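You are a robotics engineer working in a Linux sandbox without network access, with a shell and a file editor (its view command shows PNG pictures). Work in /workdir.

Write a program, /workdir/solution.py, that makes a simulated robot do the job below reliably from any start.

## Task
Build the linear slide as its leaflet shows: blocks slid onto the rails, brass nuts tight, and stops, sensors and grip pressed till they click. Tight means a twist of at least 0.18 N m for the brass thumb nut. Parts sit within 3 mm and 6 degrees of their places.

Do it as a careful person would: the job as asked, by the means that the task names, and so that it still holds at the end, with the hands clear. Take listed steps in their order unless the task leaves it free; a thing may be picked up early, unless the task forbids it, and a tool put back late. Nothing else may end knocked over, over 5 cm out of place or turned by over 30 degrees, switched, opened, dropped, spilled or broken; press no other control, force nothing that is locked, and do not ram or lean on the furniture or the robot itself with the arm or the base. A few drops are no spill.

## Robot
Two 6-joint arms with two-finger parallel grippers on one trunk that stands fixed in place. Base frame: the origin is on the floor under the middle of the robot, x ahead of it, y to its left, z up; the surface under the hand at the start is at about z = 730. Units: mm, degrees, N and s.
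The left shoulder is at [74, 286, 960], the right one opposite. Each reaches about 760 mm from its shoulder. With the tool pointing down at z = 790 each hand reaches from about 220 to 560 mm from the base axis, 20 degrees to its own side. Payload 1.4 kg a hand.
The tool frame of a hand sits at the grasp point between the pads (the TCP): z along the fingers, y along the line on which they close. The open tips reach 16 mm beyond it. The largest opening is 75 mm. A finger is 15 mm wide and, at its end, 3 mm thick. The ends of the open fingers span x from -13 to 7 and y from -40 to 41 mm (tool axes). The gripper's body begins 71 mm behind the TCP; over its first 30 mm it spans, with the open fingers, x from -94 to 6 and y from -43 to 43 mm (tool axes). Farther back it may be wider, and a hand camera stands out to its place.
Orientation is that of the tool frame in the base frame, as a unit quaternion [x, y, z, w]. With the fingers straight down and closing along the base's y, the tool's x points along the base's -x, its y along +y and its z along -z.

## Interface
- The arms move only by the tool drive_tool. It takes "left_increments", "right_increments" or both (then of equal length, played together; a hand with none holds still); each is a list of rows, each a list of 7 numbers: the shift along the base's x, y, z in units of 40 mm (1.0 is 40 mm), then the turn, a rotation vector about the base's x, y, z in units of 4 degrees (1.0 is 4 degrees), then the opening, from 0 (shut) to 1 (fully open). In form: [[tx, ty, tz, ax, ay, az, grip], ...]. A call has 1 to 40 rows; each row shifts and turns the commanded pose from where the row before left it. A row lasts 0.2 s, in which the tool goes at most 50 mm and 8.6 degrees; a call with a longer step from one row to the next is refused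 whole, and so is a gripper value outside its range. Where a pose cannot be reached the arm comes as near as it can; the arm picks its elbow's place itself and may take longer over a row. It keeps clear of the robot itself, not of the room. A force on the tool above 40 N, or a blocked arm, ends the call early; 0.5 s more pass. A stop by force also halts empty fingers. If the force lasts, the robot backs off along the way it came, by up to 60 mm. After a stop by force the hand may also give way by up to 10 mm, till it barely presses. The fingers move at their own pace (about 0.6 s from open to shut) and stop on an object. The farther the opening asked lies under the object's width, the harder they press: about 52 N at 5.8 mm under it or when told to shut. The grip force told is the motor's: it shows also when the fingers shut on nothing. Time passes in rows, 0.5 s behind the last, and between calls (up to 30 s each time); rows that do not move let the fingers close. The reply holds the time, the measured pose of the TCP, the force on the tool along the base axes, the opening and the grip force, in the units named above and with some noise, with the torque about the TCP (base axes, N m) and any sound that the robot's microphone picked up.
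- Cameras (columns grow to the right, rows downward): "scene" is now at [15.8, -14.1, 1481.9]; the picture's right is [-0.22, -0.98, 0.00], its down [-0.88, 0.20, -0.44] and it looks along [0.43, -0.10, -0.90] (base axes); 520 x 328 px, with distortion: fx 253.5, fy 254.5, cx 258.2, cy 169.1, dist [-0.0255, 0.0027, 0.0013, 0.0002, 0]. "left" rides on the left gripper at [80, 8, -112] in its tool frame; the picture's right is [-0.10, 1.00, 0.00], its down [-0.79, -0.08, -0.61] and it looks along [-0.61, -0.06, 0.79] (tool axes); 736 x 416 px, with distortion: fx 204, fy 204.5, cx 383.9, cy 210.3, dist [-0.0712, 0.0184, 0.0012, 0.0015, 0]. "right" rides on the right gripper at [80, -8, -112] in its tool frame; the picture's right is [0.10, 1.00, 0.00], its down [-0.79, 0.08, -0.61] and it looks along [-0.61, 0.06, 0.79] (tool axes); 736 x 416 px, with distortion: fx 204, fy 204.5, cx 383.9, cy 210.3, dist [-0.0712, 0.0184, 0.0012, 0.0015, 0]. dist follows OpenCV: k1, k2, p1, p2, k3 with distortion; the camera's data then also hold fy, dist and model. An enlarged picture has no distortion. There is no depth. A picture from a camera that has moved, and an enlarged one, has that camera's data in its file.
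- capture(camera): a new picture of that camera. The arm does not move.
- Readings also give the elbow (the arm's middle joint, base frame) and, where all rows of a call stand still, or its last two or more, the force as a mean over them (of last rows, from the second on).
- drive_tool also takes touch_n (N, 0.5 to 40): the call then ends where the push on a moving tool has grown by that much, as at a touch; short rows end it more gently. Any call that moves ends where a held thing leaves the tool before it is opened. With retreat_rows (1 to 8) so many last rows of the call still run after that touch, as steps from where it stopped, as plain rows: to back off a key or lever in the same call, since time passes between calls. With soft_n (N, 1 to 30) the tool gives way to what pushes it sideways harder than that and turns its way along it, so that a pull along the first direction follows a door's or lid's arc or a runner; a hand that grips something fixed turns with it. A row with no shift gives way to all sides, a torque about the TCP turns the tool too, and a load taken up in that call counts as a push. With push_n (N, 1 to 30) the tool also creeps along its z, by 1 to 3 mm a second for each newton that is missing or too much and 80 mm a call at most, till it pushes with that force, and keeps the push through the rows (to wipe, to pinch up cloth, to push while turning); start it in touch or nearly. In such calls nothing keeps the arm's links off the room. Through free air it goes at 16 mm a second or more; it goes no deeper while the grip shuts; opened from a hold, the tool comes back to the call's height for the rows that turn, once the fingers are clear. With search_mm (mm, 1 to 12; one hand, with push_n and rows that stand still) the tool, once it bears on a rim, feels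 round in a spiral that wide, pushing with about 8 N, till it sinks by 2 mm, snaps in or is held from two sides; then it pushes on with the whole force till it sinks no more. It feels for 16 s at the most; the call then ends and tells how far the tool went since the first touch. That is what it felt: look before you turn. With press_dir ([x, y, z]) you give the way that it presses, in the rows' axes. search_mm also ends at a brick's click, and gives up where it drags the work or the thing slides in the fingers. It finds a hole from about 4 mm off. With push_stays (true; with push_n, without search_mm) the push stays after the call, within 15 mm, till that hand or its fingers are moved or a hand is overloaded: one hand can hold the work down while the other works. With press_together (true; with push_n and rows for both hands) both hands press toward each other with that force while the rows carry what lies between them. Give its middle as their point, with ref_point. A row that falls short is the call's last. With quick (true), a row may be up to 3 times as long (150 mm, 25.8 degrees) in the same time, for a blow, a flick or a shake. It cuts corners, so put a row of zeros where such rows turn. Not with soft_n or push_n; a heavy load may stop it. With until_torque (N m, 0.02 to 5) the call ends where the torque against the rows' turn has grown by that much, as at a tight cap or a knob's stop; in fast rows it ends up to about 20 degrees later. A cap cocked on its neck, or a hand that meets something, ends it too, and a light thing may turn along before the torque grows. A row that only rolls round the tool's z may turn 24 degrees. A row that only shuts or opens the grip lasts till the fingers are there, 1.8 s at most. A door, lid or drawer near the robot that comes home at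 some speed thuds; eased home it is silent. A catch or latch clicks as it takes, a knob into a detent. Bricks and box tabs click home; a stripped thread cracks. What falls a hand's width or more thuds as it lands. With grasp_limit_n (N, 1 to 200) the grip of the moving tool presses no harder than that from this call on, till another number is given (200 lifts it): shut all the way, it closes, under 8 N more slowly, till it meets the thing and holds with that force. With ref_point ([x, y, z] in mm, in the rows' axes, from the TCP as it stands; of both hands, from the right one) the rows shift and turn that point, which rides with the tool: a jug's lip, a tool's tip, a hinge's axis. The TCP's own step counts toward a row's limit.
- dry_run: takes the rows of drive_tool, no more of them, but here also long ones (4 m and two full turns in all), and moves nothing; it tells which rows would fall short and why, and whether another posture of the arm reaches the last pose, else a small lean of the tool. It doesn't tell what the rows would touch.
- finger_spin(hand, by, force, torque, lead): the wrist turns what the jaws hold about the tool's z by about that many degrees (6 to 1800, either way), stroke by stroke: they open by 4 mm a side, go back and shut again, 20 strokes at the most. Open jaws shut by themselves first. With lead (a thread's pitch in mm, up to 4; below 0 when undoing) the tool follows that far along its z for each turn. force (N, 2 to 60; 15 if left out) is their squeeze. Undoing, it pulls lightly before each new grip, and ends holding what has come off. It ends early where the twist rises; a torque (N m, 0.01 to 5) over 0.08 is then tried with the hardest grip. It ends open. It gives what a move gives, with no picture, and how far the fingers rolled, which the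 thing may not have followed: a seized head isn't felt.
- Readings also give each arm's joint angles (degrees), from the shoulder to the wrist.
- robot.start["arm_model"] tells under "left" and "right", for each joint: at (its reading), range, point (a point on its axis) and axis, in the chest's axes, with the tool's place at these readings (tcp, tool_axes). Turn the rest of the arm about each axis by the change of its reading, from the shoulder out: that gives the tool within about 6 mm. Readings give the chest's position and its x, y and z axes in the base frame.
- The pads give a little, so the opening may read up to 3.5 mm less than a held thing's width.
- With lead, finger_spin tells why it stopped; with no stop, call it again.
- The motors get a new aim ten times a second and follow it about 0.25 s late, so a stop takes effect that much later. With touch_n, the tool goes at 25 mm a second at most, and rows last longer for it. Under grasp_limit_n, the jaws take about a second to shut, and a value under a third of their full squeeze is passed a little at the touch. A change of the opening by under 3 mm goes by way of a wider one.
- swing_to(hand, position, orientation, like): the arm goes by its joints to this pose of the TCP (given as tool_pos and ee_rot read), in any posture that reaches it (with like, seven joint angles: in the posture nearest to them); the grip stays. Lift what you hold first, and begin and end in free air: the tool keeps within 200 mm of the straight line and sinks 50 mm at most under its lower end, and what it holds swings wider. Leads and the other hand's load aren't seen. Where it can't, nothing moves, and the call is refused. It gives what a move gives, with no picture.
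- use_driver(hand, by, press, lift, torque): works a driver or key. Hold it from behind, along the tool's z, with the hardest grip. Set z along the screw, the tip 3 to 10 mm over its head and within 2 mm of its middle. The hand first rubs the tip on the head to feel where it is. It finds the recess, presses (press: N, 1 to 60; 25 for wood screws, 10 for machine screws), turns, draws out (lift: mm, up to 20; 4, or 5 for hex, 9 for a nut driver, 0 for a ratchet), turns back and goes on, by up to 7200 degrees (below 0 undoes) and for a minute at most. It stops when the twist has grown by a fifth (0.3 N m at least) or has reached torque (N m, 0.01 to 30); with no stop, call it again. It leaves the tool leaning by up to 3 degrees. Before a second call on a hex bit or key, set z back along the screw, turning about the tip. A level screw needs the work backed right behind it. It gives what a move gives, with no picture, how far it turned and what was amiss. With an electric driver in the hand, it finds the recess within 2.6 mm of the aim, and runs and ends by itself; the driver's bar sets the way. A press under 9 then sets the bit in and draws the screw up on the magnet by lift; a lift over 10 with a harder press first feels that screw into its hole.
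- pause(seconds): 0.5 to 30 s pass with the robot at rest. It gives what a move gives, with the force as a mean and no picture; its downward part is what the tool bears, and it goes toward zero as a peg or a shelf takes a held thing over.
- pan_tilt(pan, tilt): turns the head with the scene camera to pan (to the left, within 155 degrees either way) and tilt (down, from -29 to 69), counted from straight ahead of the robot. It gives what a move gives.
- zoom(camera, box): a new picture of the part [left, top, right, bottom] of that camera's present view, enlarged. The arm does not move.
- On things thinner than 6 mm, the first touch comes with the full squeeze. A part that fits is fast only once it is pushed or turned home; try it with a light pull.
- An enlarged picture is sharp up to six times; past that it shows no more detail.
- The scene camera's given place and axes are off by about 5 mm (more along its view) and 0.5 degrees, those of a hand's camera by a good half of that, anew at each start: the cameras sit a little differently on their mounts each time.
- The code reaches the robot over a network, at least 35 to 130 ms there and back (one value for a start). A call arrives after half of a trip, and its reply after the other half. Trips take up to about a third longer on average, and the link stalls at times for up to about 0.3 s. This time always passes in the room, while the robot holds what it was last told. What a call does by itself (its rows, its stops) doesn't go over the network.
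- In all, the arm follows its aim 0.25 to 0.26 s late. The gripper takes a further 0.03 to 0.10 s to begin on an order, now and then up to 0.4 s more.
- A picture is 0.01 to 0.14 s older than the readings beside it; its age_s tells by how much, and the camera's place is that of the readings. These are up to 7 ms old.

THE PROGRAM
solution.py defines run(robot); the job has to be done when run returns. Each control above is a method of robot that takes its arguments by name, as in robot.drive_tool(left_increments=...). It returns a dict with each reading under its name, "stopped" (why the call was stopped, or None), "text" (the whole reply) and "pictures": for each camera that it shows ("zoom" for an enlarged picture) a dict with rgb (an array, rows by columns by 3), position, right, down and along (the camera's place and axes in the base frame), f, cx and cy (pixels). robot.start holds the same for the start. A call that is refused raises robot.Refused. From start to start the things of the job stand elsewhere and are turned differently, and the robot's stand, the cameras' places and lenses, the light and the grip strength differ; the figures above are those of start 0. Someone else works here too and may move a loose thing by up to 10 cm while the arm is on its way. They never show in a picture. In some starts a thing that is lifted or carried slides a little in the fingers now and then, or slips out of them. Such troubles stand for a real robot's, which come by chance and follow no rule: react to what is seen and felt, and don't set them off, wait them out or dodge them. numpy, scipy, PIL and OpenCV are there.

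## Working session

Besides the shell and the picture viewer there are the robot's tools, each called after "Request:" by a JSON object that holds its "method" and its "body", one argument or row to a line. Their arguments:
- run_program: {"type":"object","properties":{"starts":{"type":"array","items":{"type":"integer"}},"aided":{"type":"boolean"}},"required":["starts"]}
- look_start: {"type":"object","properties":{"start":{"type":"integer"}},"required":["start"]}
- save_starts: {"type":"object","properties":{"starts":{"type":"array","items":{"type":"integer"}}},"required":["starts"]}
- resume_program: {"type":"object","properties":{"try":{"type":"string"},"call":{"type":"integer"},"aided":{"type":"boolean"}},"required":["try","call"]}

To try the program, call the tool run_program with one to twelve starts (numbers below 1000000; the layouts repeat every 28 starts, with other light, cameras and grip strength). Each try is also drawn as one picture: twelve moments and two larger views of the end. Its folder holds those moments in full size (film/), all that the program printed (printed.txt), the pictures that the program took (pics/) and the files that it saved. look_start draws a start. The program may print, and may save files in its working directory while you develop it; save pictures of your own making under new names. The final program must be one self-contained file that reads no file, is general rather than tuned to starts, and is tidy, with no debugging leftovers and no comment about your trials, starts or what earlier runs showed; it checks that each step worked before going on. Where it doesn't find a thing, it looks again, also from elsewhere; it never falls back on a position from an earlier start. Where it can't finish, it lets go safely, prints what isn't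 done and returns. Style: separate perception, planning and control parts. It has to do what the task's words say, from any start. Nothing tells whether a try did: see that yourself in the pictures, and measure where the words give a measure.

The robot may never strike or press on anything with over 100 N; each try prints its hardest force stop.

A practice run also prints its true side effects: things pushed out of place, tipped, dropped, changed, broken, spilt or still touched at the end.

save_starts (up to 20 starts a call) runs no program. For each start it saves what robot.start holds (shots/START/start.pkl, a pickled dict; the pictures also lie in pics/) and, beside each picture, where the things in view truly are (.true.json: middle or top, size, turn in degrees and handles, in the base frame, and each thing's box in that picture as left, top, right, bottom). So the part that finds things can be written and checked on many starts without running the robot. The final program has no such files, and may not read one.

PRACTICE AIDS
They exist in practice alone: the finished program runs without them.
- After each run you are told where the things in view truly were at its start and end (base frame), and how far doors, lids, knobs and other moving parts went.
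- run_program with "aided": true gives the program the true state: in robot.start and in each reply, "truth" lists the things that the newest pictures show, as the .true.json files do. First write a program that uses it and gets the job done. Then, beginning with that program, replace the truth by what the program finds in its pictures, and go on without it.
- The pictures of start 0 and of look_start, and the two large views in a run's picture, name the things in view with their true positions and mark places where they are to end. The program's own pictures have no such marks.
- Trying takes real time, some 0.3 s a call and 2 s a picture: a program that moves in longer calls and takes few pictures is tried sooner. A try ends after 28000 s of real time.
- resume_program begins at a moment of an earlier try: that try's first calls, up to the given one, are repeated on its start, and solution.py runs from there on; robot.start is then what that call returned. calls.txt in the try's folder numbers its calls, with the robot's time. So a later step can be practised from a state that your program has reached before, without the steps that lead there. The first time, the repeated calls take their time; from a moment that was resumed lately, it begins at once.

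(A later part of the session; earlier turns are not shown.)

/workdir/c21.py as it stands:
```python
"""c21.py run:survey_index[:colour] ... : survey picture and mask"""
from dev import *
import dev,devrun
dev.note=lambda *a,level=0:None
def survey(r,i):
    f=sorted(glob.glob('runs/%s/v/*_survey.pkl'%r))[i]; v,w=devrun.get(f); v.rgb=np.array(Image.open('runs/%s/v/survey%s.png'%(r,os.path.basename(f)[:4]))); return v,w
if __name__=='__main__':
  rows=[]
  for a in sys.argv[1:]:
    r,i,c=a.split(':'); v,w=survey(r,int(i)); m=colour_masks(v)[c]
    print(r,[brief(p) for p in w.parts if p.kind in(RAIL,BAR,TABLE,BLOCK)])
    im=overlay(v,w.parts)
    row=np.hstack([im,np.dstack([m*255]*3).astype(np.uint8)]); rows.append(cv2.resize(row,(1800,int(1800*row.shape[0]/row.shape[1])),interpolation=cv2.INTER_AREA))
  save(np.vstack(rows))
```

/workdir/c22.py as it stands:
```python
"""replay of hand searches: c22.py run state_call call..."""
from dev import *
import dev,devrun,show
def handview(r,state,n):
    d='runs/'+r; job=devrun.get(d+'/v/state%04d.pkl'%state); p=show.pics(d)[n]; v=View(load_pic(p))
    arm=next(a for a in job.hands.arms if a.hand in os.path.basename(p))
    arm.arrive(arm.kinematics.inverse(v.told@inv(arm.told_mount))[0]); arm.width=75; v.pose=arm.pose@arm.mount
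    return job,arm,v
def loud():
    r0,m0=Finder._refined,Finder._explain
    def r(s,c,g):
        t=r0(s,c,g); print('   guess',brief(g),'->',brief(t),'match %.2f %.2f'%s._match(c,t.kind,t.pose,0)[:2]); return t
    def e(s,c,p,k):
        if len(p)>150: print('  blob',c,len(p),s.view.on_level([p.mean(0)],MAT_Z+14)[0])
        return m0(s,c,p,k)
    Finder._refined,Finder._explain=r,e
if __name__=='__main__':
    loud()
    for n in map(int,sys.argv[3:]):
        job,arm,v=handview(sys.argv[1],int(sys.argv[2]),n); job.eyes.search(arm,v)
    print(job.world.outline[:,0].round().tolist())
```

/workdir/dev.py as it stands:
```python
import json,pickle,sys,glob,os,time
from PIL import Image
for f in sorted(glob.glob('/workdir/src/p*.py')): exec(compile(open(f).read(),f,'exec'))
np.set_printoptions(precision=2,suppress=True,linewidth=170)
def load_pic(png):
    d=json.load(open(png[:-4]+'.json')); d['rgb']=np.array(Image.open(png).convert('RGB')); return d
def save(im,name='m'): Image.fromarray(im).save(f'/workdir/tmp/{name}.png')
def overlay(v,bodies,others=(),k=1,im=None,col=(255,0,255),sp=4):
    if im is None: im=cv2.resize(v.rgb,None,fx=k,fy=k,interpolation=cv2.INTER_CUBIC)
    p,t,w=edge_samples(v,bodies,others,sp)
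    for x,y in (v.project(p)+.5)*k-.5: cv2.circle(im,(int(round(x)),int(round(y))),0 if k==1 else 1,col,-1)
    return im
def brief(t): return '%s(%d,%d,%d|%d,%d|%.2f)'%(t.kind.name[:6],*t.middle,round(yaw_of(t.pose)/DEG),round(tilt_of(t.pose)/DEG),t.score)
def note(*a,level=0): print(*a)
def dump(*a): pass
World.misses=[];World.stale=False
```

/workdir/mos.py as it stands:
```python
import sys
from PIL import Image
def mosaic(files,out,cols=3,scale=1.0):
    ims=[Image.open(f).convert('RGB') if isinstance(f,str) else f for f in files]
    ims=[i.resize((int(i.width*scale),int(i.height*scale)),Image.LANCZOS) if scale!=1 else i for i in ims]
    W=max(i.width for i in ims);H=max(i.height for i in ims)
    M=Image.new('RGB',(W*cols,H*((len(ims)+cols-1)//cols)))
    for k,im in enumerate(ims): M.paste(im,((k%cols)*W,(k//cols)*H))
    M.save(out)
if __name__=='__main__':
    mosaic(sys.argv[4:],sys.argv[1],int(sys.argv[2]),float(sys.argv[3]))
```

```bash
cd /workdir && cat src/p6_eyes.py; for k in 47 51 49 58; do echo == $k; ./L 039_start$k 0 3000 'DROP|LEG|TROUBLE|RAKE' | cut -c1-190 | tail -22; done
```

```text
# ---------------------------------------------------------------------------------------------------
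# Perception: looking, listening and keeping the world up to date
# ---------------------------------------------------------------------------------------------------

def zoom_box(lens, centre, zoom):
    half = np.array([lens.width, lens.height]) / zoom / 2
    centre = np.clip(centre, half, (lens.width, lens.height) - half)
    return [int(v) for v in (*(centre - half), *(centre + half))]


class Ears:
    """Counts the catches that have clicked home and have not popped open again."""

    def __init__(self):
        self.clicks = self.before = 0

    def listen(self, reply):
        sounds = reply["text"].partition("heard:")[2].partition("\n")[0]
        self.clicks += sounds.count("snap") + sounds.count("click") - sounds.count("pop")
        sounds and note("HEARD", sounds)  # dev

    def await_click(self):
        self.before = self.clicks

    @property
    def clicked(self):
        return self.clicks > self.before


class Eyes:
    def __init__(self, robot, world, ears):
        self.robot, self.world, self.ears = robot, world, ears

    def _picture(self, camera, box_=None):
        reply = self.robot.capture(camera=camera) if box_ is None else self.robot.zoom(camera=camera, box=box_)
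        self.ears.listen(reply)
        return View(reply["pictures"][camera if box_ is None else "zoom"])

    def overview(self, pan=0.0, tilt=58.0, zoom=3.8):
        """A sharp view of the whole mat from the head, or None if there is no mat in sight."""
        world = self.world
        self.robot.pan_tilt(pan=pan, tilt=tilt)
        wide = self._picture("scene")
        if world.bed is None:
            world.outline = mat_outline(wide)
        if world.outline is None:
            return None
        pixels = wide.project(np.c_[world.outline[:, 0], np.full(len(world.outline), MAT_Z)])
        size = np.array([wide.width, wide.height])
        low, high = np.maximum(pixels.min(0) - (14, 0), 0), np.minimum(pixels.max(0) + (14, 4), size)
        half = size / zoom / 2
        centres = [np.linspace(a + h, b - h, max(math.ceil((b - a - 5) / (2 * h - 5)), 1))
                   for a, b, h in zip(low, high, half)]
        tiles = [self._picture("scene", zoom_box(wide, centre, zoom)) for centre in itertools.product(*centres)]
        return stitch(wide, tiles, np.r_[low, high], zoom)

    def survey(self, pan=0.0, tilt=58.0):
        """Finds the loose parts anew from the head. Those that the robot hides are taken to be where they were."""
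        world, view = self.world, self.overview(pan, tilt)
        if view is None or (world.bed is None and not read_layout(view, world)):
            return
        fixed = [world.bed, *world.fitted()]
        fit = locate(view, fixed[:1], fixed[1:], world.bed.middle, slack(6, (0.4, 0.4, 1)))
        if fit.good():
            view.pose = inv(fit.motion) @ view.pose
        hidden = [part for part in world.loose() if part.middle[0] < 235]
        world.parts, world.stale = world.fitted(), False
        world.holder = next(iter(Finder(view, world, world.things(world.holder)).find({HOLDER: 1})), world.holder)
        world.parts += Finder(view, world, world.things()).find({kind: world.missing(kind) for kind in PART_KINDS})
        for part in hidden:
            if world.missing(part.kind) and all(norm(p.middle - part.middle) > 20 for p in world.loose(part.kind)):
                world.parts.append(part)
        self._read_bar(view)
        dump("survey", view, world)  # dev

    def _read_bar(self, view):
        for bar in self.world.loose(BAR):
            if view.inside(view.project(bar.middle)) and bar_reads_forward(view, bar.pose) < 0:
                bar.pose = bar.pose @ pose(R=rot_z(math.pi))

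    def look(self, arm, at=None, span=None):
        """A view from a hand: the whole picture, or one that is span mm high at a point."""
        box_ = None
        if at is not None:
            lens = arm.lens
            lens.pose = arm.pose @ arm.mount
            box_ = zoom_box(lens, lens.project(at), np.clip(lens.height / (span * lens.scale_at(at)), 1.3, 5))
        view = self._picture(arm.hand, box_)
        view.pose = arm.pose @ arm.mount
        return view

    def _around(self, arm, things):
        return [Body(gripper_shape(round(arm.width)), arm.pose, 1.5), TRUNK, *self.world.things(*things)]

    def find_fingers(self, arm):
        """Learns where the camera sits on the hand from how it sees the open fingers."""
        view = self.look(arm, apply(arm.pose, (0, 0, 0)), 75)
        fingers = Body(gripper_shape(round(arm.width, 1)), arm.pose)
        fit = locate(view, [fingers], [], arm.pose[:3, 3], slack((2.5, 2.5, 5), 0.2, view.pose))
        note("fingers", arm.hand, fit.support, fit.count, arm.pose[:3, :3].T @ fit.twist[:3])  # dev
        if fit.good(0.7):
            arm.mount = inv(arm.pose) @ inv(fit.motion) @ view.pose
        return fit.good(0.85)

    def observe(self, arm, view, things, own=FIXED, doubt=FIXED, least=0.6):
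        """Fits things to a hand's view. The misfit is shared out between the arm, their own slack and a doubt."""
        about = np.mean([thing.middle for thing in things], 0)
        rates = arm.calibration.rates(arm.q, about)
        depth = np.r_[about - view.pose[:3, 3], 0, 0, 0] * 0.15 / max(thing.kind.size for thing in things)
        expected = rates @ arm.calibration.cov @ rates.T + own + doubt + np.outer(depth, depth)
        fit = locate(view, things, self._around(arm, things), about, expected)
        note("  see", things[0].kind.name, len(things), "%.2f %d" % (fit.support, fit.count), fit.twist[:3], fit.twist[3:] / DEG, "chi %.0f" % (fit.twist @ np.linalg.solve(expected, fit.twist)))  # dev
        dump("see", view, [Thing(t.kind, fit.motion @ t.pose) for t in things], self._around(arm, things)[1:], arm.pose, arm.width)  # dev
        if not fit.good(least) or fit.twist @ np.linalg.solve(expected, fit.twist) > 80:
            return False
        arm.calibration.learn(rates, expected, -fit.twist, fit.cov)
        arm.carry_along()
        view.pose = arm.pose @ arm.mount
        if own is not FIXED:
            twist = own @ np.linalg.solve(expected, fit.twist)
            for thing in things:
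                thing.pose = motion_about(about, twist) @ thing.pose
        return True

    def screened(self, arm, part):
        """Whether the trunk hides much of a part from a hand's camera."""
        return TRUNK.shape.hides((arm.pose @ arm.mount)[:3, 3], apply(part.pose, part.shape.corners), 3).mean() > 0.3

    def spot(self, arm, part):
        """Takes a close look at a loose part; False if it is not where it was thought to be."""
        view = self.look(arm, part.middle, 70 + part.kind.size / 2)
        seen = other_way_up(view, self.world, part, self._around(arm, [part]))
        if seen is not None:
            part.pose = seen
            raise Trouble(f"the {part.kind.name} lies otherwise than it seemed")
        flat, leaning = slack((3, 3, 0.15), (0.1, 0.1, 4 * bool(part.kind.folds))), slack((3, 3, 1.5), (3, 3, 8))
        tries = [(flat, 0.7), (leaning, 0.66)]
        off = twist_between(settled(part, self.world), part.pose)
        if norm(off[3:]) > 1.5 * DEG or off[2] > 3 or abs(part.pose[2, 2]) < 0.99:
            del tries[0]
        if part.kind.size > 100 and self.world.touched(part, 8):
            tries = [(own, 0.85) for own, _ in tries] + [(slack(5, 8), 0.66)]
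        if any(self.observe(arm, view, [part], own, least=least) for own, least in tries):
            return True
        self.world.misses.append(part.middle)
        return False

    def see_slide(self, arm, view):
        """Takes bearings from the bed and what is fixed on it, and then sees where the carriage stands."""
        world = self.world
        carriage = world.carriage()
        fixed = [world.bed] + [part for part in world.fitted() if part not in carriage]
        seen = self.observe(arm, view, fixed, doubt=slack(0.1, 0.03), least=0.55)
        for table in world.fitted(TABLE):
            near, far = (slack((play, 0.3, 0.02), (0.01, 0.01, 1), world.bed.pose) for play in (3, 12))
            seen |= (self.observe(arm, view, world.with_rider(table), near, least=0.7)
                     or self.observe(arm, view, carriage, far, least=0.6))
            for block in world.fitted(BLOCK):
                stud = np.sign(apply(inv(table.pose), block.middle)) * (BLOCK_X, RAIL_Y, 0)
                world.run_along(block, apply(inv(world.bed.pose) @ table.pose, stud)[0])
        return seen

    def see_runners(self, arm, view):
        """As see_slide, and also sees where each block stands whose stud is bare."""
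        world, seen = self.world, self.see_slide(arm, view)
        bed, play = world.bed.pose, 0.8 if world.fitted(TABLE) else 3
        for block in world.fitted(BLOCK):
            bare = seen and len(world.with_rider(block)) == 1
            at = self.measure(arm, view, block, slack((play, 0.3, 0.05), 0.1, bed), 4) if bare else None
            if at is not None:
                world.run_along(block, *apply(inv(bed), at[:3, 3])[:2])
        return seen

    def height_of(self, arm, part):
        """How far a part stands above the place on the slide where it should be; None if it is not there."""
        for span in (90 + part.kind.size * 0.6, 260):
            view = self.look(arm, part.middle, span)
            self.see_slide(arm, view)
            play = 1.5 if part.kind in (TABLE, GRIP) else 0.4
            seen = self.measure(arm, view, part, slack((play, play, 2), (1, 1, play * bool(part.kind.folds))))
            if seen is not None:
                note(" seated", part.kind.name, twist_between(part.pose, seen)[:3] @ rot_z(heading_of(arm.pose)), tilt_of(seen) / DEG)  # dev
                part.pose = shifted(part.pose, twist_between(part.pose, seen)[:3] * (play > 1, play > 1, 0))
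                return seen[2, 3] - part.pose[2, 3]
        return None

    def turn_left(self, arm, nut):
        """How far a nut has still to be turned, from the gap under it."""
        view = self.look(arm, nut.middle, 110)
        self.see_slide(arm, view)
        seen = self.measure(arm, view, nut, slack((0.7, 0.4, 1.5), (0.3, 0.3, 0), self.world.bed.pose))
        if seen is None:
            raise Lost(nut, "is not on its stud")
        gap = seen[2, 3] - self.world.ground(nut.middle)
        nut.pose = pose(seen[:3, 3] + max(-gap, 0) * UP, nut.pose[:3, :3])
        note(" gap %.2f" % gap)  # dev
        return gap / PITCH * 2 * math.pi

    def nuts_off(self, arm):
        """How far along the bed each nut, and so each block, stands from its place; a row for each rail."""
        world = self.world
        table, nuts = world.fitted(TABLE)[0], world.fitted(NUT)
        view = self.look(arm, table.middle, 190)
        self.see_slide(arm, view)
        for nut in nuts:
            seen = self.measure(arm, view, nut, slack((0.8, 0.4, 0.2), (0.1, 0.1, 0), world.bed.pose))
            nut.pose = nut.pose if seen is None else shifted(nut.pose, (seen - nut.pose)[:3, 3] * (1, 1, 0))
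        places = apply(inv(world.bed.pose), [nut.middle for nut in nuts])
        offs = np.sort(places[np.argsort(places[:, 1]), 0].reshape(2, 2)) - (-BLOCK_X, BLOCK_X)
        note(" square", offs.ravel(), world.along(table), wrap(yaw_of(inv(world.bed.pose) @ table.pose), math.pi) / DEG)  # dev
        return offs

    def see_holder(self, arm, view):
        holder, cov = self.world.holder, slack((3, 3, 0.15), (0.1, 0.1, 1))
        if not (self.observe(arm, view, [holder], cov) or self.observe(arm, self.look(arm), [holder], cov)):
            self.world.stale = True
            raise Trouble("the holder is not where it was seen")
        view.pose = arm.pose @ arm.mount
        return True

    def measure(self, arm, view, part, cov, likely=math.inf):
        """The pose of a part in a view whose own pose is known, or None. An unlikely shift needs more edges."""
        fit = locate(view, [part], self._around(arm, [part]), part.middle, cov)
        note("  measure", part.kind.name, "%.2f %d" % (fit.support, fit.count), fit.twist[:3], fit.twist[3:] / DEG)  # dev
        dump("measure", view, [Thing(part.kind, fit.motion @ part.pose)], self._around(arm, [part])[1:], arm.pose, arm.width)  # dev
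        return fit.motion @ part.pose if fit.good(0.6, 15 if norm(fit.twist[:3]) < likely else 50) else None

    def orient(self, arm):
        """The first look from a hand, whose pose may be some degrees off."""
        view, world = self.look(arm), self.world
        things = world.things(world.leaflet)
        about = world.bed.middle
        rates = arm.calibration.rates(arm.q, about)
        expected = rates @ arm.calibration.cov @ rates.T
        fits = []
        for roll in (0, -3, 3, -6, 6):
            first = motion_about(view.pose[:3, 3], np.r_[0, 0, 0, view.pose[:3, 2] * roll * DEG])
            fit = locate(view, [thing.moved(first) for thing in things], self._around(arm, things), about, expected)
            fits.append((fit.support, twist_between(pose(about), fit.motion @ first @ pose(about))))
            if fit.support > 0.75:
                break
        support, twist = max(fits, key=lambda pair: pair[0])
        note("orient", arm.hand, [round(f[0], 2) for f in fits], twist[:3], twist[3:] / DEG)  # dev
        if support < 0.5:
            return False
        arm.calibration.learn(rates, expected, -twist, expected * 0.03)
        view.pose = arm.pose @ arm.mount
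        return self.observe(arm, view, things, doubt=slack(2, 0.3), least=0.5)

    def see_held(self, arm, view, loose=1.0):
        """Measures how the held part sits in the fingers."""
        part = arm.held
        about = apply(arm.pose, PINCH)
        cov = slack(np.array([1.5, 0.5, 1.5]) * loose, np.array([0.7, 3, 1.0]) * loose, arm.pose)
        spin = np.r_[0, 0, 0, part.pose[:3, 2]]
        if part.kind.folds == 0:
            cov = cov - 0.99 * np.outer(cov @ spin, cov @ spin) / (spin @ cov @ spin)
        elif part.kind is TABLE or arm.width < 8:
            cov = cov + np.outer(spin, spin) * (3 * DEG) ** 2
        fit = locate_part(view, part, self._around(arm, [part]), about, cov)
        note("  held", part.kind.name, "%.2f %d" % (fit.support, fit.count), fit.twist[:3] @ arm.pose[:3, :3], fit.twist[3:] @ arm.pose[:3, :3] / DEG)  # dev
        dump("held", view, [Thing(part.kind, fit.motion @ part.pose)], self._around(arm, [part])[1:], arm.pose, arm.width)  # dev
        if fit.good(0.62, 15):
            part.pose = fit.motion @ part.pose
            arm.in_hand = inv(arm.pose) @ part.pose
            return True
        return loose < 3 and self.see_held(arm, view, 3.5)

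    def search(self, arm, view):
        """Looks in a hand's view for parts that are missing."""
        world = self.world
        finder = Finder(view, world, world.things(), self._around(arm, [])[:1])
        found = finder.find({kind: world.missing(kind) for kind in PART_KINDS})
        world.parts += found
        if any(part.kind is BAR for part in found):
            self._read_bar(view)
        note("search", arm.hand, [brief(t) for t in found])  # dev
        return found
== 47
22 29 LEG rail(328,11,737|89,0|0.97) right site cost 2.3 hold [0. 0. 11.] y head 89 90 lean 30 30 [533.68 -13.87 744.]
51 62 LEG rail(382,-9,737|90,0|0.97) right site cost 1.1 hold [0. 0. 11.] y head 90 90 lean 10 10 [461.68 -13.85 744.]
61 73 DROP 2 6
63 77 TROUBLE the rail slipped out of the fingers
65 78 RAKE rail(397,4,736|91,0|0.86) [-1.46 149.99 0.]
72 115 TROUBLE stopped in row 5 (right hand): the force on the tool passed its limit at 40 N (the readings are from after the stop); the commanded pose is now the measured one
82 122 RAKE rail(396,4,739|90,14|0.88) [-35. -0.16 0.]
95 150 TROUBLE the rail did not go where it was pushed
119 193 RAKE rail(404,13,737|91,0|0.67) [-3.85 149.95 0.]
131 242 TROUBLE could not bring the right hand to its place
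132 243 RAKE rail(406,10,734|85,15|0.67) None
180 354 TROUBLE found no way to bring the rail to its place
189 364 RAKE rail(393,3,739|91,28|0.86) None
211 412 TROUBLE found no way to bring the rail to its place
211 412 LEG rail(397,4,750|91,3|0.67) right site cost 1.1 hold [0. 0. 11.] y head 91 90 lean 10 10 [461.68 -13.85 744.]
230 442 TROUBLE the rail was not caught between the fingers
255 494 RAKE rail(412,63,737|90,0|0.67) None
277 564 TROUBLE found no way to bring the rail to its place
277 564 RAKE rail(411,50,737|90,0|0.68) None
== 51
114 159 LEG rail(430,-20,751|90,0|0.92) right site cost 2.5 hold [0. 0. 11.] y head 90 90 lean 20 20 [447.05 -24.68 744.]
130 190 DROP 1 5
132 193 TROUBLE the rail slipped out of the fingers
134 195 LEG rail(434,-33,769|90,4|0.70) right site cost 4.0 hold [20. 0. 11.] y head 90 90 lean -2 -0 [447.05 -24.68 744.]
148 220 TROUBLE the rail was not caught between the fingers
150 222 RAKE rail(432,-16,754|89,21|0.87) None
162 234 TROUBLE found no way to bring the rail to its place
162 234 LEG rail(431,-20,751|90,0|0.90) left site cost 4.5 hold [0. 0. 11.] y head -90 -90 lean 40 40 [447.05 -24.68 744.]
169 254 TROUBLE the rail is not where it was seen
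183 266 LEG rail(427,-21,751|90,0|0.92) right site cost 5.8 hold [0. 0. 11.] y head 90 90 lean 45 45 [447.05 -24.68 744.]
190 286 TROUBLE the rail is not where it was seen
204 302 RAKE rail(427,-21,751|90,0|0.93) [-55. 0.3 0.]
221 340 LEG rail(384,-16,755|89,5|0.93) left site cost 4.6 hold [-20. 0. 11.] y head -91 -90 lean 4 5 [447.05 -24.68 744.]
229 356 TROUBLE the rail is not where it was seen
243 376 LEG rail(385,-20,751|90,0|0.91) left site cost 5.1 hold [-40. 0. 11.] y head -90 -90 lean 20 20 [447.05 -24.68 744.]
248 395 TROUBLE the rail is not where it was seen
262 410 LEG rail(385,-20,751|90,0|0.91) left site cost 5.6 hold [-20. 0. 11.] y head -90 -90 lean 5 5 [447.05 -24.68 744.]
268 432 TROUBLE the rail is not where it was seen
270 434 LEG rail(386,-20,744|89,4|0.89) right site cost 10.7 hold [-40. 0. 11.] y head 89 90 lean -3 -0 [447.05 -24.68 744.]
286 468 TROUBLE could not bring the right hand to its place
287 470 RAKE rail(387,-16,741|89,11|0.89) None
299 476 TROUBLE found no way to bring the rail to its place
== 49
175 254 TROUBLE the block slipped out of the fingers
177 256 LEG block(499,-125,740|148,0|0.92) left site cost 4.0 hold [0. 0. 14.] y head -32 -90 lean 35 35 [490.11 218.31 744.]
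235 335 LEG block(594,-253,740|127,0|0.92) right site cost 1.6 hold [0. 0. 14.] y head -53 90 lean 25 25 [488.26 -49.69 744.]
249 358 DROP 19 25
251 366 TROUBLE the block slipped out of the fingers
253 367 LEG block(287,-323,740|156,0|0.96) right site cost 3.7 hold [0. 0. 14.] y head -24 90 lean 5 5 [488.26 -49.69 744.]
283 415 TROUBLE could not push the block
284 419 TROUBLE could not push the block
285 423 TROUBLE could not push the block
285 423 TROUBLE could not push the block
285 423 TROUBLE could not push the block
285 423 TROUBLE could not push the block
285 423 TROUBLE could not push the block
285 423 TROUBLE could not push the block
285 423 TROUBLE could not push the block
285 423 TROUBLE could not push the block
285 423 TROUBLE could not push the block
285 423 TROUBLE could not push the block
285 423 TROUBLE could not push the block
285 423 TROUBLE could not push the block
285 423 TROUBLE could not push the block
285 423 TROUBLE could not push the block
== 58
107 140 LEG block(443,-353,740|86,0|0.94) right site cost 6.0 hold [0. 0. 14.] y head -94 90 lean 45 45 [485.86 107.06 744.]
167 227 LEG block(530,-279,740|169,0|0.93) right site cost 1.1 hold [0. 0. 14.] y head -11 90 lean 10 10 [487.03 -160.93 744.]
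180 248 DROP 10 18
182 253 TROUBLE the block slipped out of the fingers
184 255 LEG block(648,-356,740|142,0|0.93) right site cost 3.2 hold [0. 0. 14.] y head -38 90 lean 40 40 [487.03 -160.93 744.]
202 284 TROUBLE could not push the block
203 287 TROUBLE could not push the block
204 291 TROUBLE could not push the block
204 291 TROUBLE could not push the block
204 291 TROUBLE could not push the block
204 291 TROUBLE could not push the block
204 291 TROUBLE could not push the block
204 291 TROUBLE could not push the block
204 291 TROUBLE could not push the block
204 291 TROUBLE could not push the block
204 291 TROUBLE could not push the block
204 291 TROUBLE could not push the block
204 291 TROUBLE could not push the block
204 291 TROUBLE could not push the block
204 291 TROUBLE could not push the block
204 291 TROUBLE could not push the block
204 291 TROUBLE could not push the block
```

```bash
cd /workdir && ls runs/039_start51 runs/039_start51/film | head -40; cat show.py | head -50; cat c30.py; for k in 50 53 54 56; do echo == $k; ./L 039_start$k 0 3000 'DROP|LEG|TROUBLE|RAKE' | cut -c1-150 | tail -12; done
```

```text
runs/039_start51:
calls.txt
film
film.png
log.txt
pics
printed.txt
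solution.py
v

runs/039_start51/film:
00_0s.png
01_28s.png
02_55s.png
03_80s.png
04_104s.png
05_143s.png
06_184s.png
07_233s.png
08_266s.png
09_321s.png
10_410s.png
11_477s.png
"""show.py run_dir call... : overlays of the fits at these calls"""
from dev import *
import devrun
from mos import mosaic
@functools.lru_cache(None)
def pics(d):
    P=sorted((int(os.path.basename(p).split('_')[0]),p) for p in glob.glob(d+'/pics/*.png')); P=[p for n,p in P if n]
    C=[int(l.split()[0]) for l in open(d+'/calls.txt') if l.split()[3] in('zoom','capture')]
    return dict(zip(C[::-1],P[::-1]))
def load(d,f):
    a=devrun.get(f); n=int(os.path.basename(f)[:4]); a[0].rgb=np.array(Image.open(pics(d)[n]).convert('RGB')); return a
if __name__=='__main__':
    d=glob.glob('runs/'+sys.argv[1])[0]; ims=[]
    for n in map(int,sys.argv[2:]):
        n=max(m for m in pics(d) if m<=n)
        im=np.array(Image.open(pics(d)[n]).convert('RGB')); im=(255*(im/255.)**.7).astype(np.uint8)
        for f in glob.glob(d+'/v/%04d_*.pkl'%n):
            a=load(d,f)
            if len(a)>2: overlay(a[0],a[1],a[2]+[Body(gripper_shape(round(a[4])),a[3])],im=im,col=(0,255,255) if 'held' in f else (255,255,0) if 'meas' in f else (255,0,255))
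        cv2.putText(im,str(n),(5,18),0,.6,(255,255,255),2); ims.append(Image.fromarray(im))
    mosaic(ims,'tmp/m.png',2 if len(ims)>1 else 1)
"""c30.py run survey_index kindprefix: loud finder on a recorded survey"""
from c21 import *
import c22
c22.loud()
v,w=survey(sys.argv[1],int(sys.argv[2])); w.parts=w.fitted(); w.misses=[]
F=Finder(v,w,w.things()); ks=[k for k in PART_KINDS if k.name.startswith(sys.argv[3])]; m=F.masks[ks[0].colours[0]].copy()
found=F.find({k:w.missing(k) for k in ks}); print([brief(t) for t in found])
im=overlay(v,found); row=np.hstack([im,np.dstack([m*255]*3).astype(np.uint8)]); save(cv2.resize(row,(1800,int(1800*row.shape[0]/row.shape[1])),interpolation=cv2.INTER_AREA))
== 50
387 515 LEG block(669,-142,740|98,0|0.94) right site cost 8.6 hold [0. 0. 33.] None head 53 46 lean 50 50 [418.67 259.42 744.]
451 611 LEG stop(258,-50,759|0,0|0.96) left site cost 0.3 hold [0. 0. 32.5] y head -75 -29 lean 15 15 [493. 40.2 736.]
480 645 LEG stop(322,-158,760|0,0|0.95) left site cost 0.6 hold [0. 0. 32.5] y head -60 -14 lean 20 20 [491.17 212.19 736.]
490 657 DROP 2 22
492 661 TROUBLE the stop slipped out of the fingers
494 663 LEG stop(318,-158,760|0,0|0.96) left site cost 0.5 hold [0. 0. 32.5] y head -60 -14 lean 15 15 [491.17 212.19 736.]
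519 695 LEG stop(604,-213,759|0,0|0.93) right site cost 0.9 hold [0. 0. 32.5] y head 15 61 lean 25 25 [421.01 39.43 736.]
554 740 LEG stop(228,-244,760|0,0|0.97) right site cost 4.7 hold [0. 0. 32.5] y head 90 61 lean 40 40 [419.18 211.43 736.]
568 758 TROUBLE the stop was not caught between the fingers
672 922 TROUBLE could not find a stop
723 1001 TROUBLE could not find a stop
774 1081 TROUBLE could not find a stop
== 53
763 982 DROP 4 15
765 986 TROUBLE the nut slipped out of the fingers
767 988 LEG nut(386,-6,737|180,180|0.88) right ground cost 19.8 hold [0. 0. 7.5] y head 120 60 lean -20 50 [296.48 113.9 745.27]
793 1023 LEG nut(301,120,742|150,90|0.88) left site cost 6.8 hold [0. 0. 11.5] y head 60 45 lean -35 55 [469.28 97.18 781.6]
798 1034 TROUBLE the nut is not where it was seen
800 1037 LEG nut(293,97,737|0,0|0.85) left site cost 0.5 hold [0. 0. 11.5] y head -45 75 lean 10 10 [469.28 97.18 781.6]
830 1078 LEG grip(379,276,743|0,0|0.93) left site cost 0.3 hold [0. 0. 13.] y head -0 -15 lean 10 10 [505.85 125.13 791.5]
839 1092 DROP 8 12
841 1097 TROUBLE the grip slipped out of the fingers
938 1267 TROUBLE could not find a grip
986 1352 TROUBLE could not find a grip
1034 1438 TROUBLE could not find a grip
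== 54
1034 1760 TROUBLE the stop is not where it was seen
1036 1766 LEG stop(580,-227,738|-180,180|0.90) right ground cost 15.9 hold [0. 0. 27.5] y head 15 -90 lean 50 -35 [480. -369.9 744.3]
1053 1792 LEG stop(482,-341,741|0,90|0.90) right site cost 5.7 hold [0. 0. 32.5] y head 90 68 lean -30 60 [534.64 -90.56 736.]
1105 1857 LEG stop(552,-288,737|-180,180|0.91) right ground cost 15.6 hold [0. 0. 27.5] y head -90 60 lean -30 50 [265.21 174.38 746.6]
1125 1892 LEG stop(280,198,741|-30,90|0.91) left site cost 5.3 hold [0. 0. 32.5] y head 60 -52 lean -30 60 [511.41 79.87 736.]
1154 1934 LEG stop(283,-233,738|180,180|0.90) left ground cost 16.0 hold [0. 0. 27.5] y head -75 60 lean 50 -30 [294.79 225.62 746.6]
1173 1963 LEG stop(285,201,741|-30,90|0.90) right site cost 5.4 hold [0. 0. 32.5] y head 60 -67 lean 50 -40 [463.3 -100.28 736.]
1204 2009 RAKE stop(601,-120,741|-87,90|0.83) None
1216 2016 TROUBLE found no way to bring the stop to its place
1216 2016 RAKE stop(603,-120,741|-85,90|0.86) None
1227 2024 TROUBLE found no way to bring the stop to its place
1227 2024 RAKE stop(601,-120,741|-88,90|0.85) None
== 56
466 630 DROP 13 18
468 636 TROUBLE the stop slipped out of the fingers
470 638 LEG stop(218,187,741|-177,90|0.96) left site cost 5.8 hold [0. 0. 32.5] y head 1 -15 lean -30 60 [358.5 76.99 736.]
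496 678 RAKE stop(203,-234,741|31,90|0.87) [55. 0.53 0.]
514 722 TROUBLE the stop lies otherwise than it seemed
515 724 LEG stop(237,-231,738|-180,180|0.87) right ground cost 16.1 hold [0. 0. 27.5] y head 0 90 lean -25 50 [260. -29.06 749.02]
532 750 LEG stop(260,0,741|180,90|0.87) left site cost 5.8 hold [0. 0. 32.5] y head -90 -165 lean 50 -40 [357.96 -95.01 736.]
547 775 DROP 9 19
549 781 TROUBLE the stop slipped out of the fingers
652 940 TROUBLE could not find a stop
703 1018 TROUBLE could not find a stop
754 1097 TROUBLE could not find a stop
```

View /workdir/runs/039_start51/film.png

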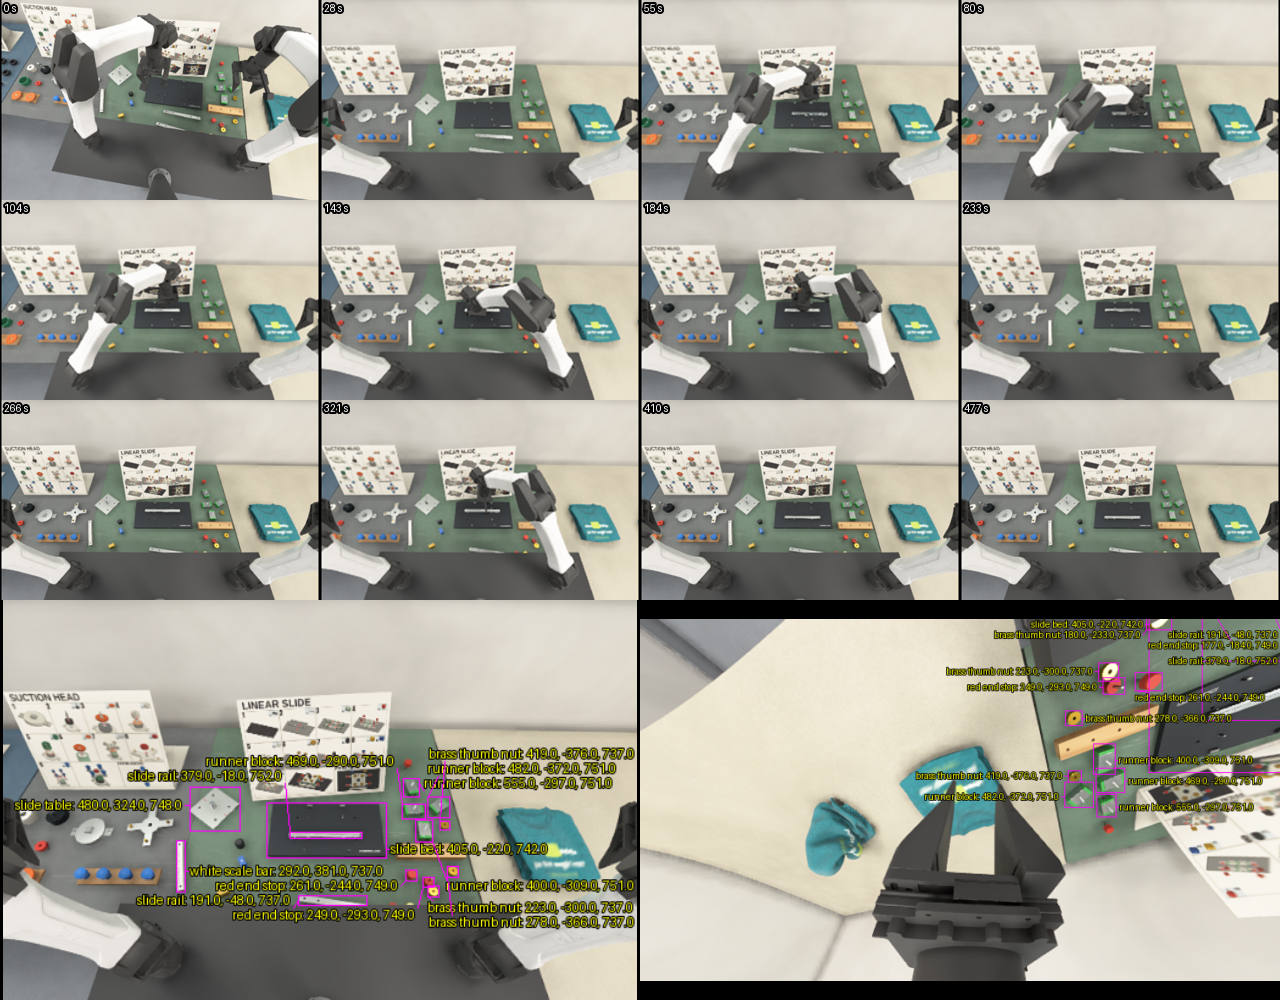

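```bash
cd /workdir && python show.py 039_start51 133 165 185 245 && ./L 039_start54 0 3000 'DROP|LEG|TROUBLE|RAKE' | cut -c1-130 | head -90
```

```text
25 31 LEG rail(280,-34,737|90,0|0.97) left site cost 1.9 hold [0. 0. 11.] y head -90 -82 lean 30 30 [523.03 -5.34 744.]
39 52 DROP 5 13
41 56 TROUBLE the rail slipped out of the fingers
55 72 LEG rail(374,-66,737|94,0|0.92) right site cost 6.0 hold [-20. 0. 11.] y head 94 98 lean 30 30 [523.03 -5.34 744.]
92 128 RAKE rail(397,-57,736|99,0|0.92) [15.55 -98.78 0.]
103 171 TROUBLE could not bring the right hand to its place
104 173 RAKE rail(397,-46,725|99,22|0.92) None
116 181 TROUBLE found no way to bring the rail to its place
116 181 LEG rail(393,-57,737|99,0|0.93) left site cost 8.8 hold [-65. 0. 11.] y head -81 -82 lean 0 -0 [451.69 -15.07 744.]
120 198 TROUBLE the rail is not where it was seen
134 218 LEG rail(393,-57,737|99,0|0.92) right site cost 10.3 hold [65. 0. 11.] y head 99 -82 lean -0 -0 [451.69 -15.07 744.]
153 254 TROUBLE the rail was not caught between the fingers
167 271 LEG rail(392,-57,737|99,0|0.93) left site cost 8.9 hold [-20. 0. 11.] y head -81 -82 lean 0 -0 [451.69 -15.07 744.]
171 290 TROUBLE the rail is not where it was seen
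185 309 RAKE rail(392,-57,737|99,0|0.93) [23.18 -148.2 0.]
204 369 LEG rail(413,-159,745|98,6|0.93) right site cost 3.2 hold [40. 0. 11.] y head 98 98 lean 14 10 [451.69 -15.07 744.]
210 375 TROUBLE the rail is not where it was seen
212 377 LEG rail(418,-206,737|98,0|0.66) right site cost 1.9 hold [0. 0. 11.] y head -82 98 lean 15 15 [451.69 -15.07 744.]
217 396 TROUBLE the rail is not where it was seen
219 398 LEG rail(415,-184,736|99,0|0.72) left site cost 3.5 hold [-20. 0. 11.] y head -81 -82 lean 40 40 [451.69 -15.07 744.]
308 536 TROUBLE the rail is not in its place
322 550 LEG rail(472,-69,750|95,0|0.78) right site cost 1.8 hold [-20. 0. 11.] y head 95 98 lean 15 15 [451.69 -15.07 744.]
399 668 TROUBLE the rail is not in its place
401 670 LEG rail(421,12,751|98,0|0.91) left site cost 2.6 hold [0. 0. 11.] y head -82 -82 lean 25 25 [451.69 -15.07 744.]
424 704 LEG block(519,-354,740|150,0|0.94) right site cost 1.3 hold [0. 0. 14.] y head -30 98 lean 20 20 [541.12 -138.12 744.]
439 728 TROUBLE the block slipped out of the fingers
441 730 LEG block(444,-338,741|85,0|0.95) right site cost 1.6 hold [0. 0. 14.] y head 85 98 lean 15 15 [541.12 -138.12 744.]
453 747 DROP 9 15
455 753 TROUBLE the block slipped out of the fingers
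508 856 LEG block(599,-377,741|128,0|0.90) right site cost 3.8 hold [0. 0. 14.] y head -52 98 lean 35 35 [541.12 -138.12 744.]
578 945 LEG block(620,-292,740|13,0|0.94) right site cost 8.0 hold [0. 0. 33.] None head -32 53 lean 40 40 [504.93 127.43 744.]
594 979 DROP 20 31
596 987 TROUBLE the block slipped out of the fingers
638 1059 LEG block(530,60,755|85,0|0.94) left site cost 4.2 hold [0. 0. 33.] None head -35 -22 lean 20 20 [504.93 127.43 744.]
643 1070 TROUBLE the block is not where it was seen
645 1074 LEG block(526,58,755|86,0|0.66) left site cost 4.4 hold [0. 0. 33.] None head 11 23 lean 20 20 [504.93 127.43 744.]
648 1079 TROUBLE the block lies otherwise than it seemed
649 1098 LEG block(520,62,768|85,0|0.66) left site cost 1.8 hold [0. 0. 14.] y head -95 -82 lean 25 25 [504.93 127.43 744.]
706 1169 LEG block(504,-235,746|173,90|0.66) right site cost 9.6 hold [0. 0. 33.] None head 83 -7 lean -24 65 [469.78 -147.84 744.
722 1212 DROP 14 23
724 1218 TROUBLE the block slipped out of the fingers
776 1310 LEG block(515,-319,746|-66,90|0.75) right ground cost 15.8 hold [0. 0. 14.] x head 24 60 lean 15 15 [325.5 9.53 747.]
794 1358 LEG block(318,0,747|-30,90|0.75) left site cost 9.7 hold [0. 0. 33.] None head -120 8 lean -25 65 [469.78 -147.84 744.]
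810 1401 TROUBLE the block was not caught between the fingers
824 1412 LEG block(491,-198,740|115,0|0.67) right site cost 1.5 hold [0. 0. 14.] y head -65 -82 lean 10 10 [469.78 -147.84 744.]
828 1428 TROUBLE the block is not where it was seen
842 1439 LEG block(491,-198,740|112,0|0.69) right site cost 1.8 hold [0. 0. 14.] y head 112 98 lean 10 10 [469.78 -147.84 744.]
845 1456 TROUBLE the block lies otherwise than it seemed
846 1474 LEG block(487,-197,749|118,16|0.69) right site cost 3.6 hold [0. 0. 14.] y head -64 98 lean -15 -0 [469.78 -147.84 744.]
905 1556 LEG block(320,0,746|150,90|0.75) left site cost 10.1 hold [0. 0. 33.] None head 60 23 lean -24 65 [433.59 117.7 744.]
921 1598 DROP 4 18
923 1603 TROUBLE the block slipped out of the fingers
925 1604 LEG block(317,8,740|68,0|0.99) left site cost 1.2 hold [0. 0. 14.] y head -112 -82 lean 15 15 [433.59 117.7 744.]
981 1680 LEG stop(537,-280,760|0,0|0.92) right site cost 0.4 hold [0. 0. 32.5] y head 0 23 lean 15 15 [534.64 -90.56 736.]
984 1684 TROUBLE the stop lies otherwise than it seemed
985 1687 LEG stop(342,-349,760|0,0|0.93) right site cost 0.4 hold [0. 0. 32.5] y head -15 23 lean 15 15 [534.64 -90.56 736.]
995 1699 DROP 12 16
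997 1704 TROUBLE the stop slipped out of the fingers
999 1706 LEG stop(276,-226,759|0,0|0.92) right site cost 0.7 hold [0. 0. 32.5] y head 60 68 lean 20 20 [534.64 -90.56 736.]
1002 1711 TROUBLE the stop is not where it was seen
1004 1714 LEG stop(567,-219,760|0,0|0.90) right site cost 2.2 hold [0. 0. 32.5] y head -30 68 lean 35 35 [534.64 -90.56 736.]
1007 1719 TROUBLE the stop is not where it was seen
1021 1727 LEG stop(537,-280,760|0,0|0.92) right site cost 0.8 hold [0. 0. 32.5] y head 45 68 lean 20 20 [534.64 -90.56 736.]
1024 1739 TROUBLE the stop is not where it was seen
1026 1742 LEG stop(276,-225,759|0,0|0.92) right site cost 1.0 hold [0. 0. 32.5] y head 105 68 lean 20 20 [534.64 -90.56 736.]
1029 1746 TROUBLE the stop is not where it was seen
1031 1752 LEG stop(567,-219,760|0,0|0.91) right site cost 2.9 hold [0. 0. 32.5] y head -60 68 lean 30 30 [534.64 -90.56 736.]
1034 1760 TROUBLE the stop is not where it was seen
1036 1766 LEG stop(580,-227,738|-180,180|0.90) right ground cost 15.9 hold [0. 0. 27.5] y head 15 -90 lean 50 -35 [480. -369.9 744
1053 1792 LEG stop(482,-341,741|0,90|0.90) right site cost 5.7 hold [0. 0. 32.5] y head 90 68 lean -30 60 [534.64 -90.56 736.]
1105 1857 LEG stop(552,-288,737|-180,180|0.91) right ground cost 15.6 hold [0. 0. 27.5] y head -90 60 lean -30 50 [265.21 174.38 7
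1125 1892 LEG stop(280,198,741|-30,90|0.91) left site cost 5.3 hold [0. 0. 32.5] y head 60 -52 lean -30 60 [511.41 79.87 736.]
1154 1934 LEG stop(283,-233,738|180,180|0.90) left ground cost 16.0 hold [0. 0. 27.5] y head -75 60 lean 50 -30 [294.79 225.62 746
1173 1963 LEG stop(285,201,741|-30,90|0.90) right site cost 5.4 hold [0. 0. 32.5] y head 60 -67 lean 50 -40 [463.3 -100.28 736.]
1204 2009 RAKE stop(601,-120,741|-87,90|0.83) None
1216 2016 TROUBLE found no way to bring the stop to its place
1216 2016 RAKE stop(603,-120,741|-85,90|0.86) None
1227 2024 TROUBLE found no way to bring the stop to its place
1227 2024 RAKE stop(601,-120,741|-88,90|0.85) None
```

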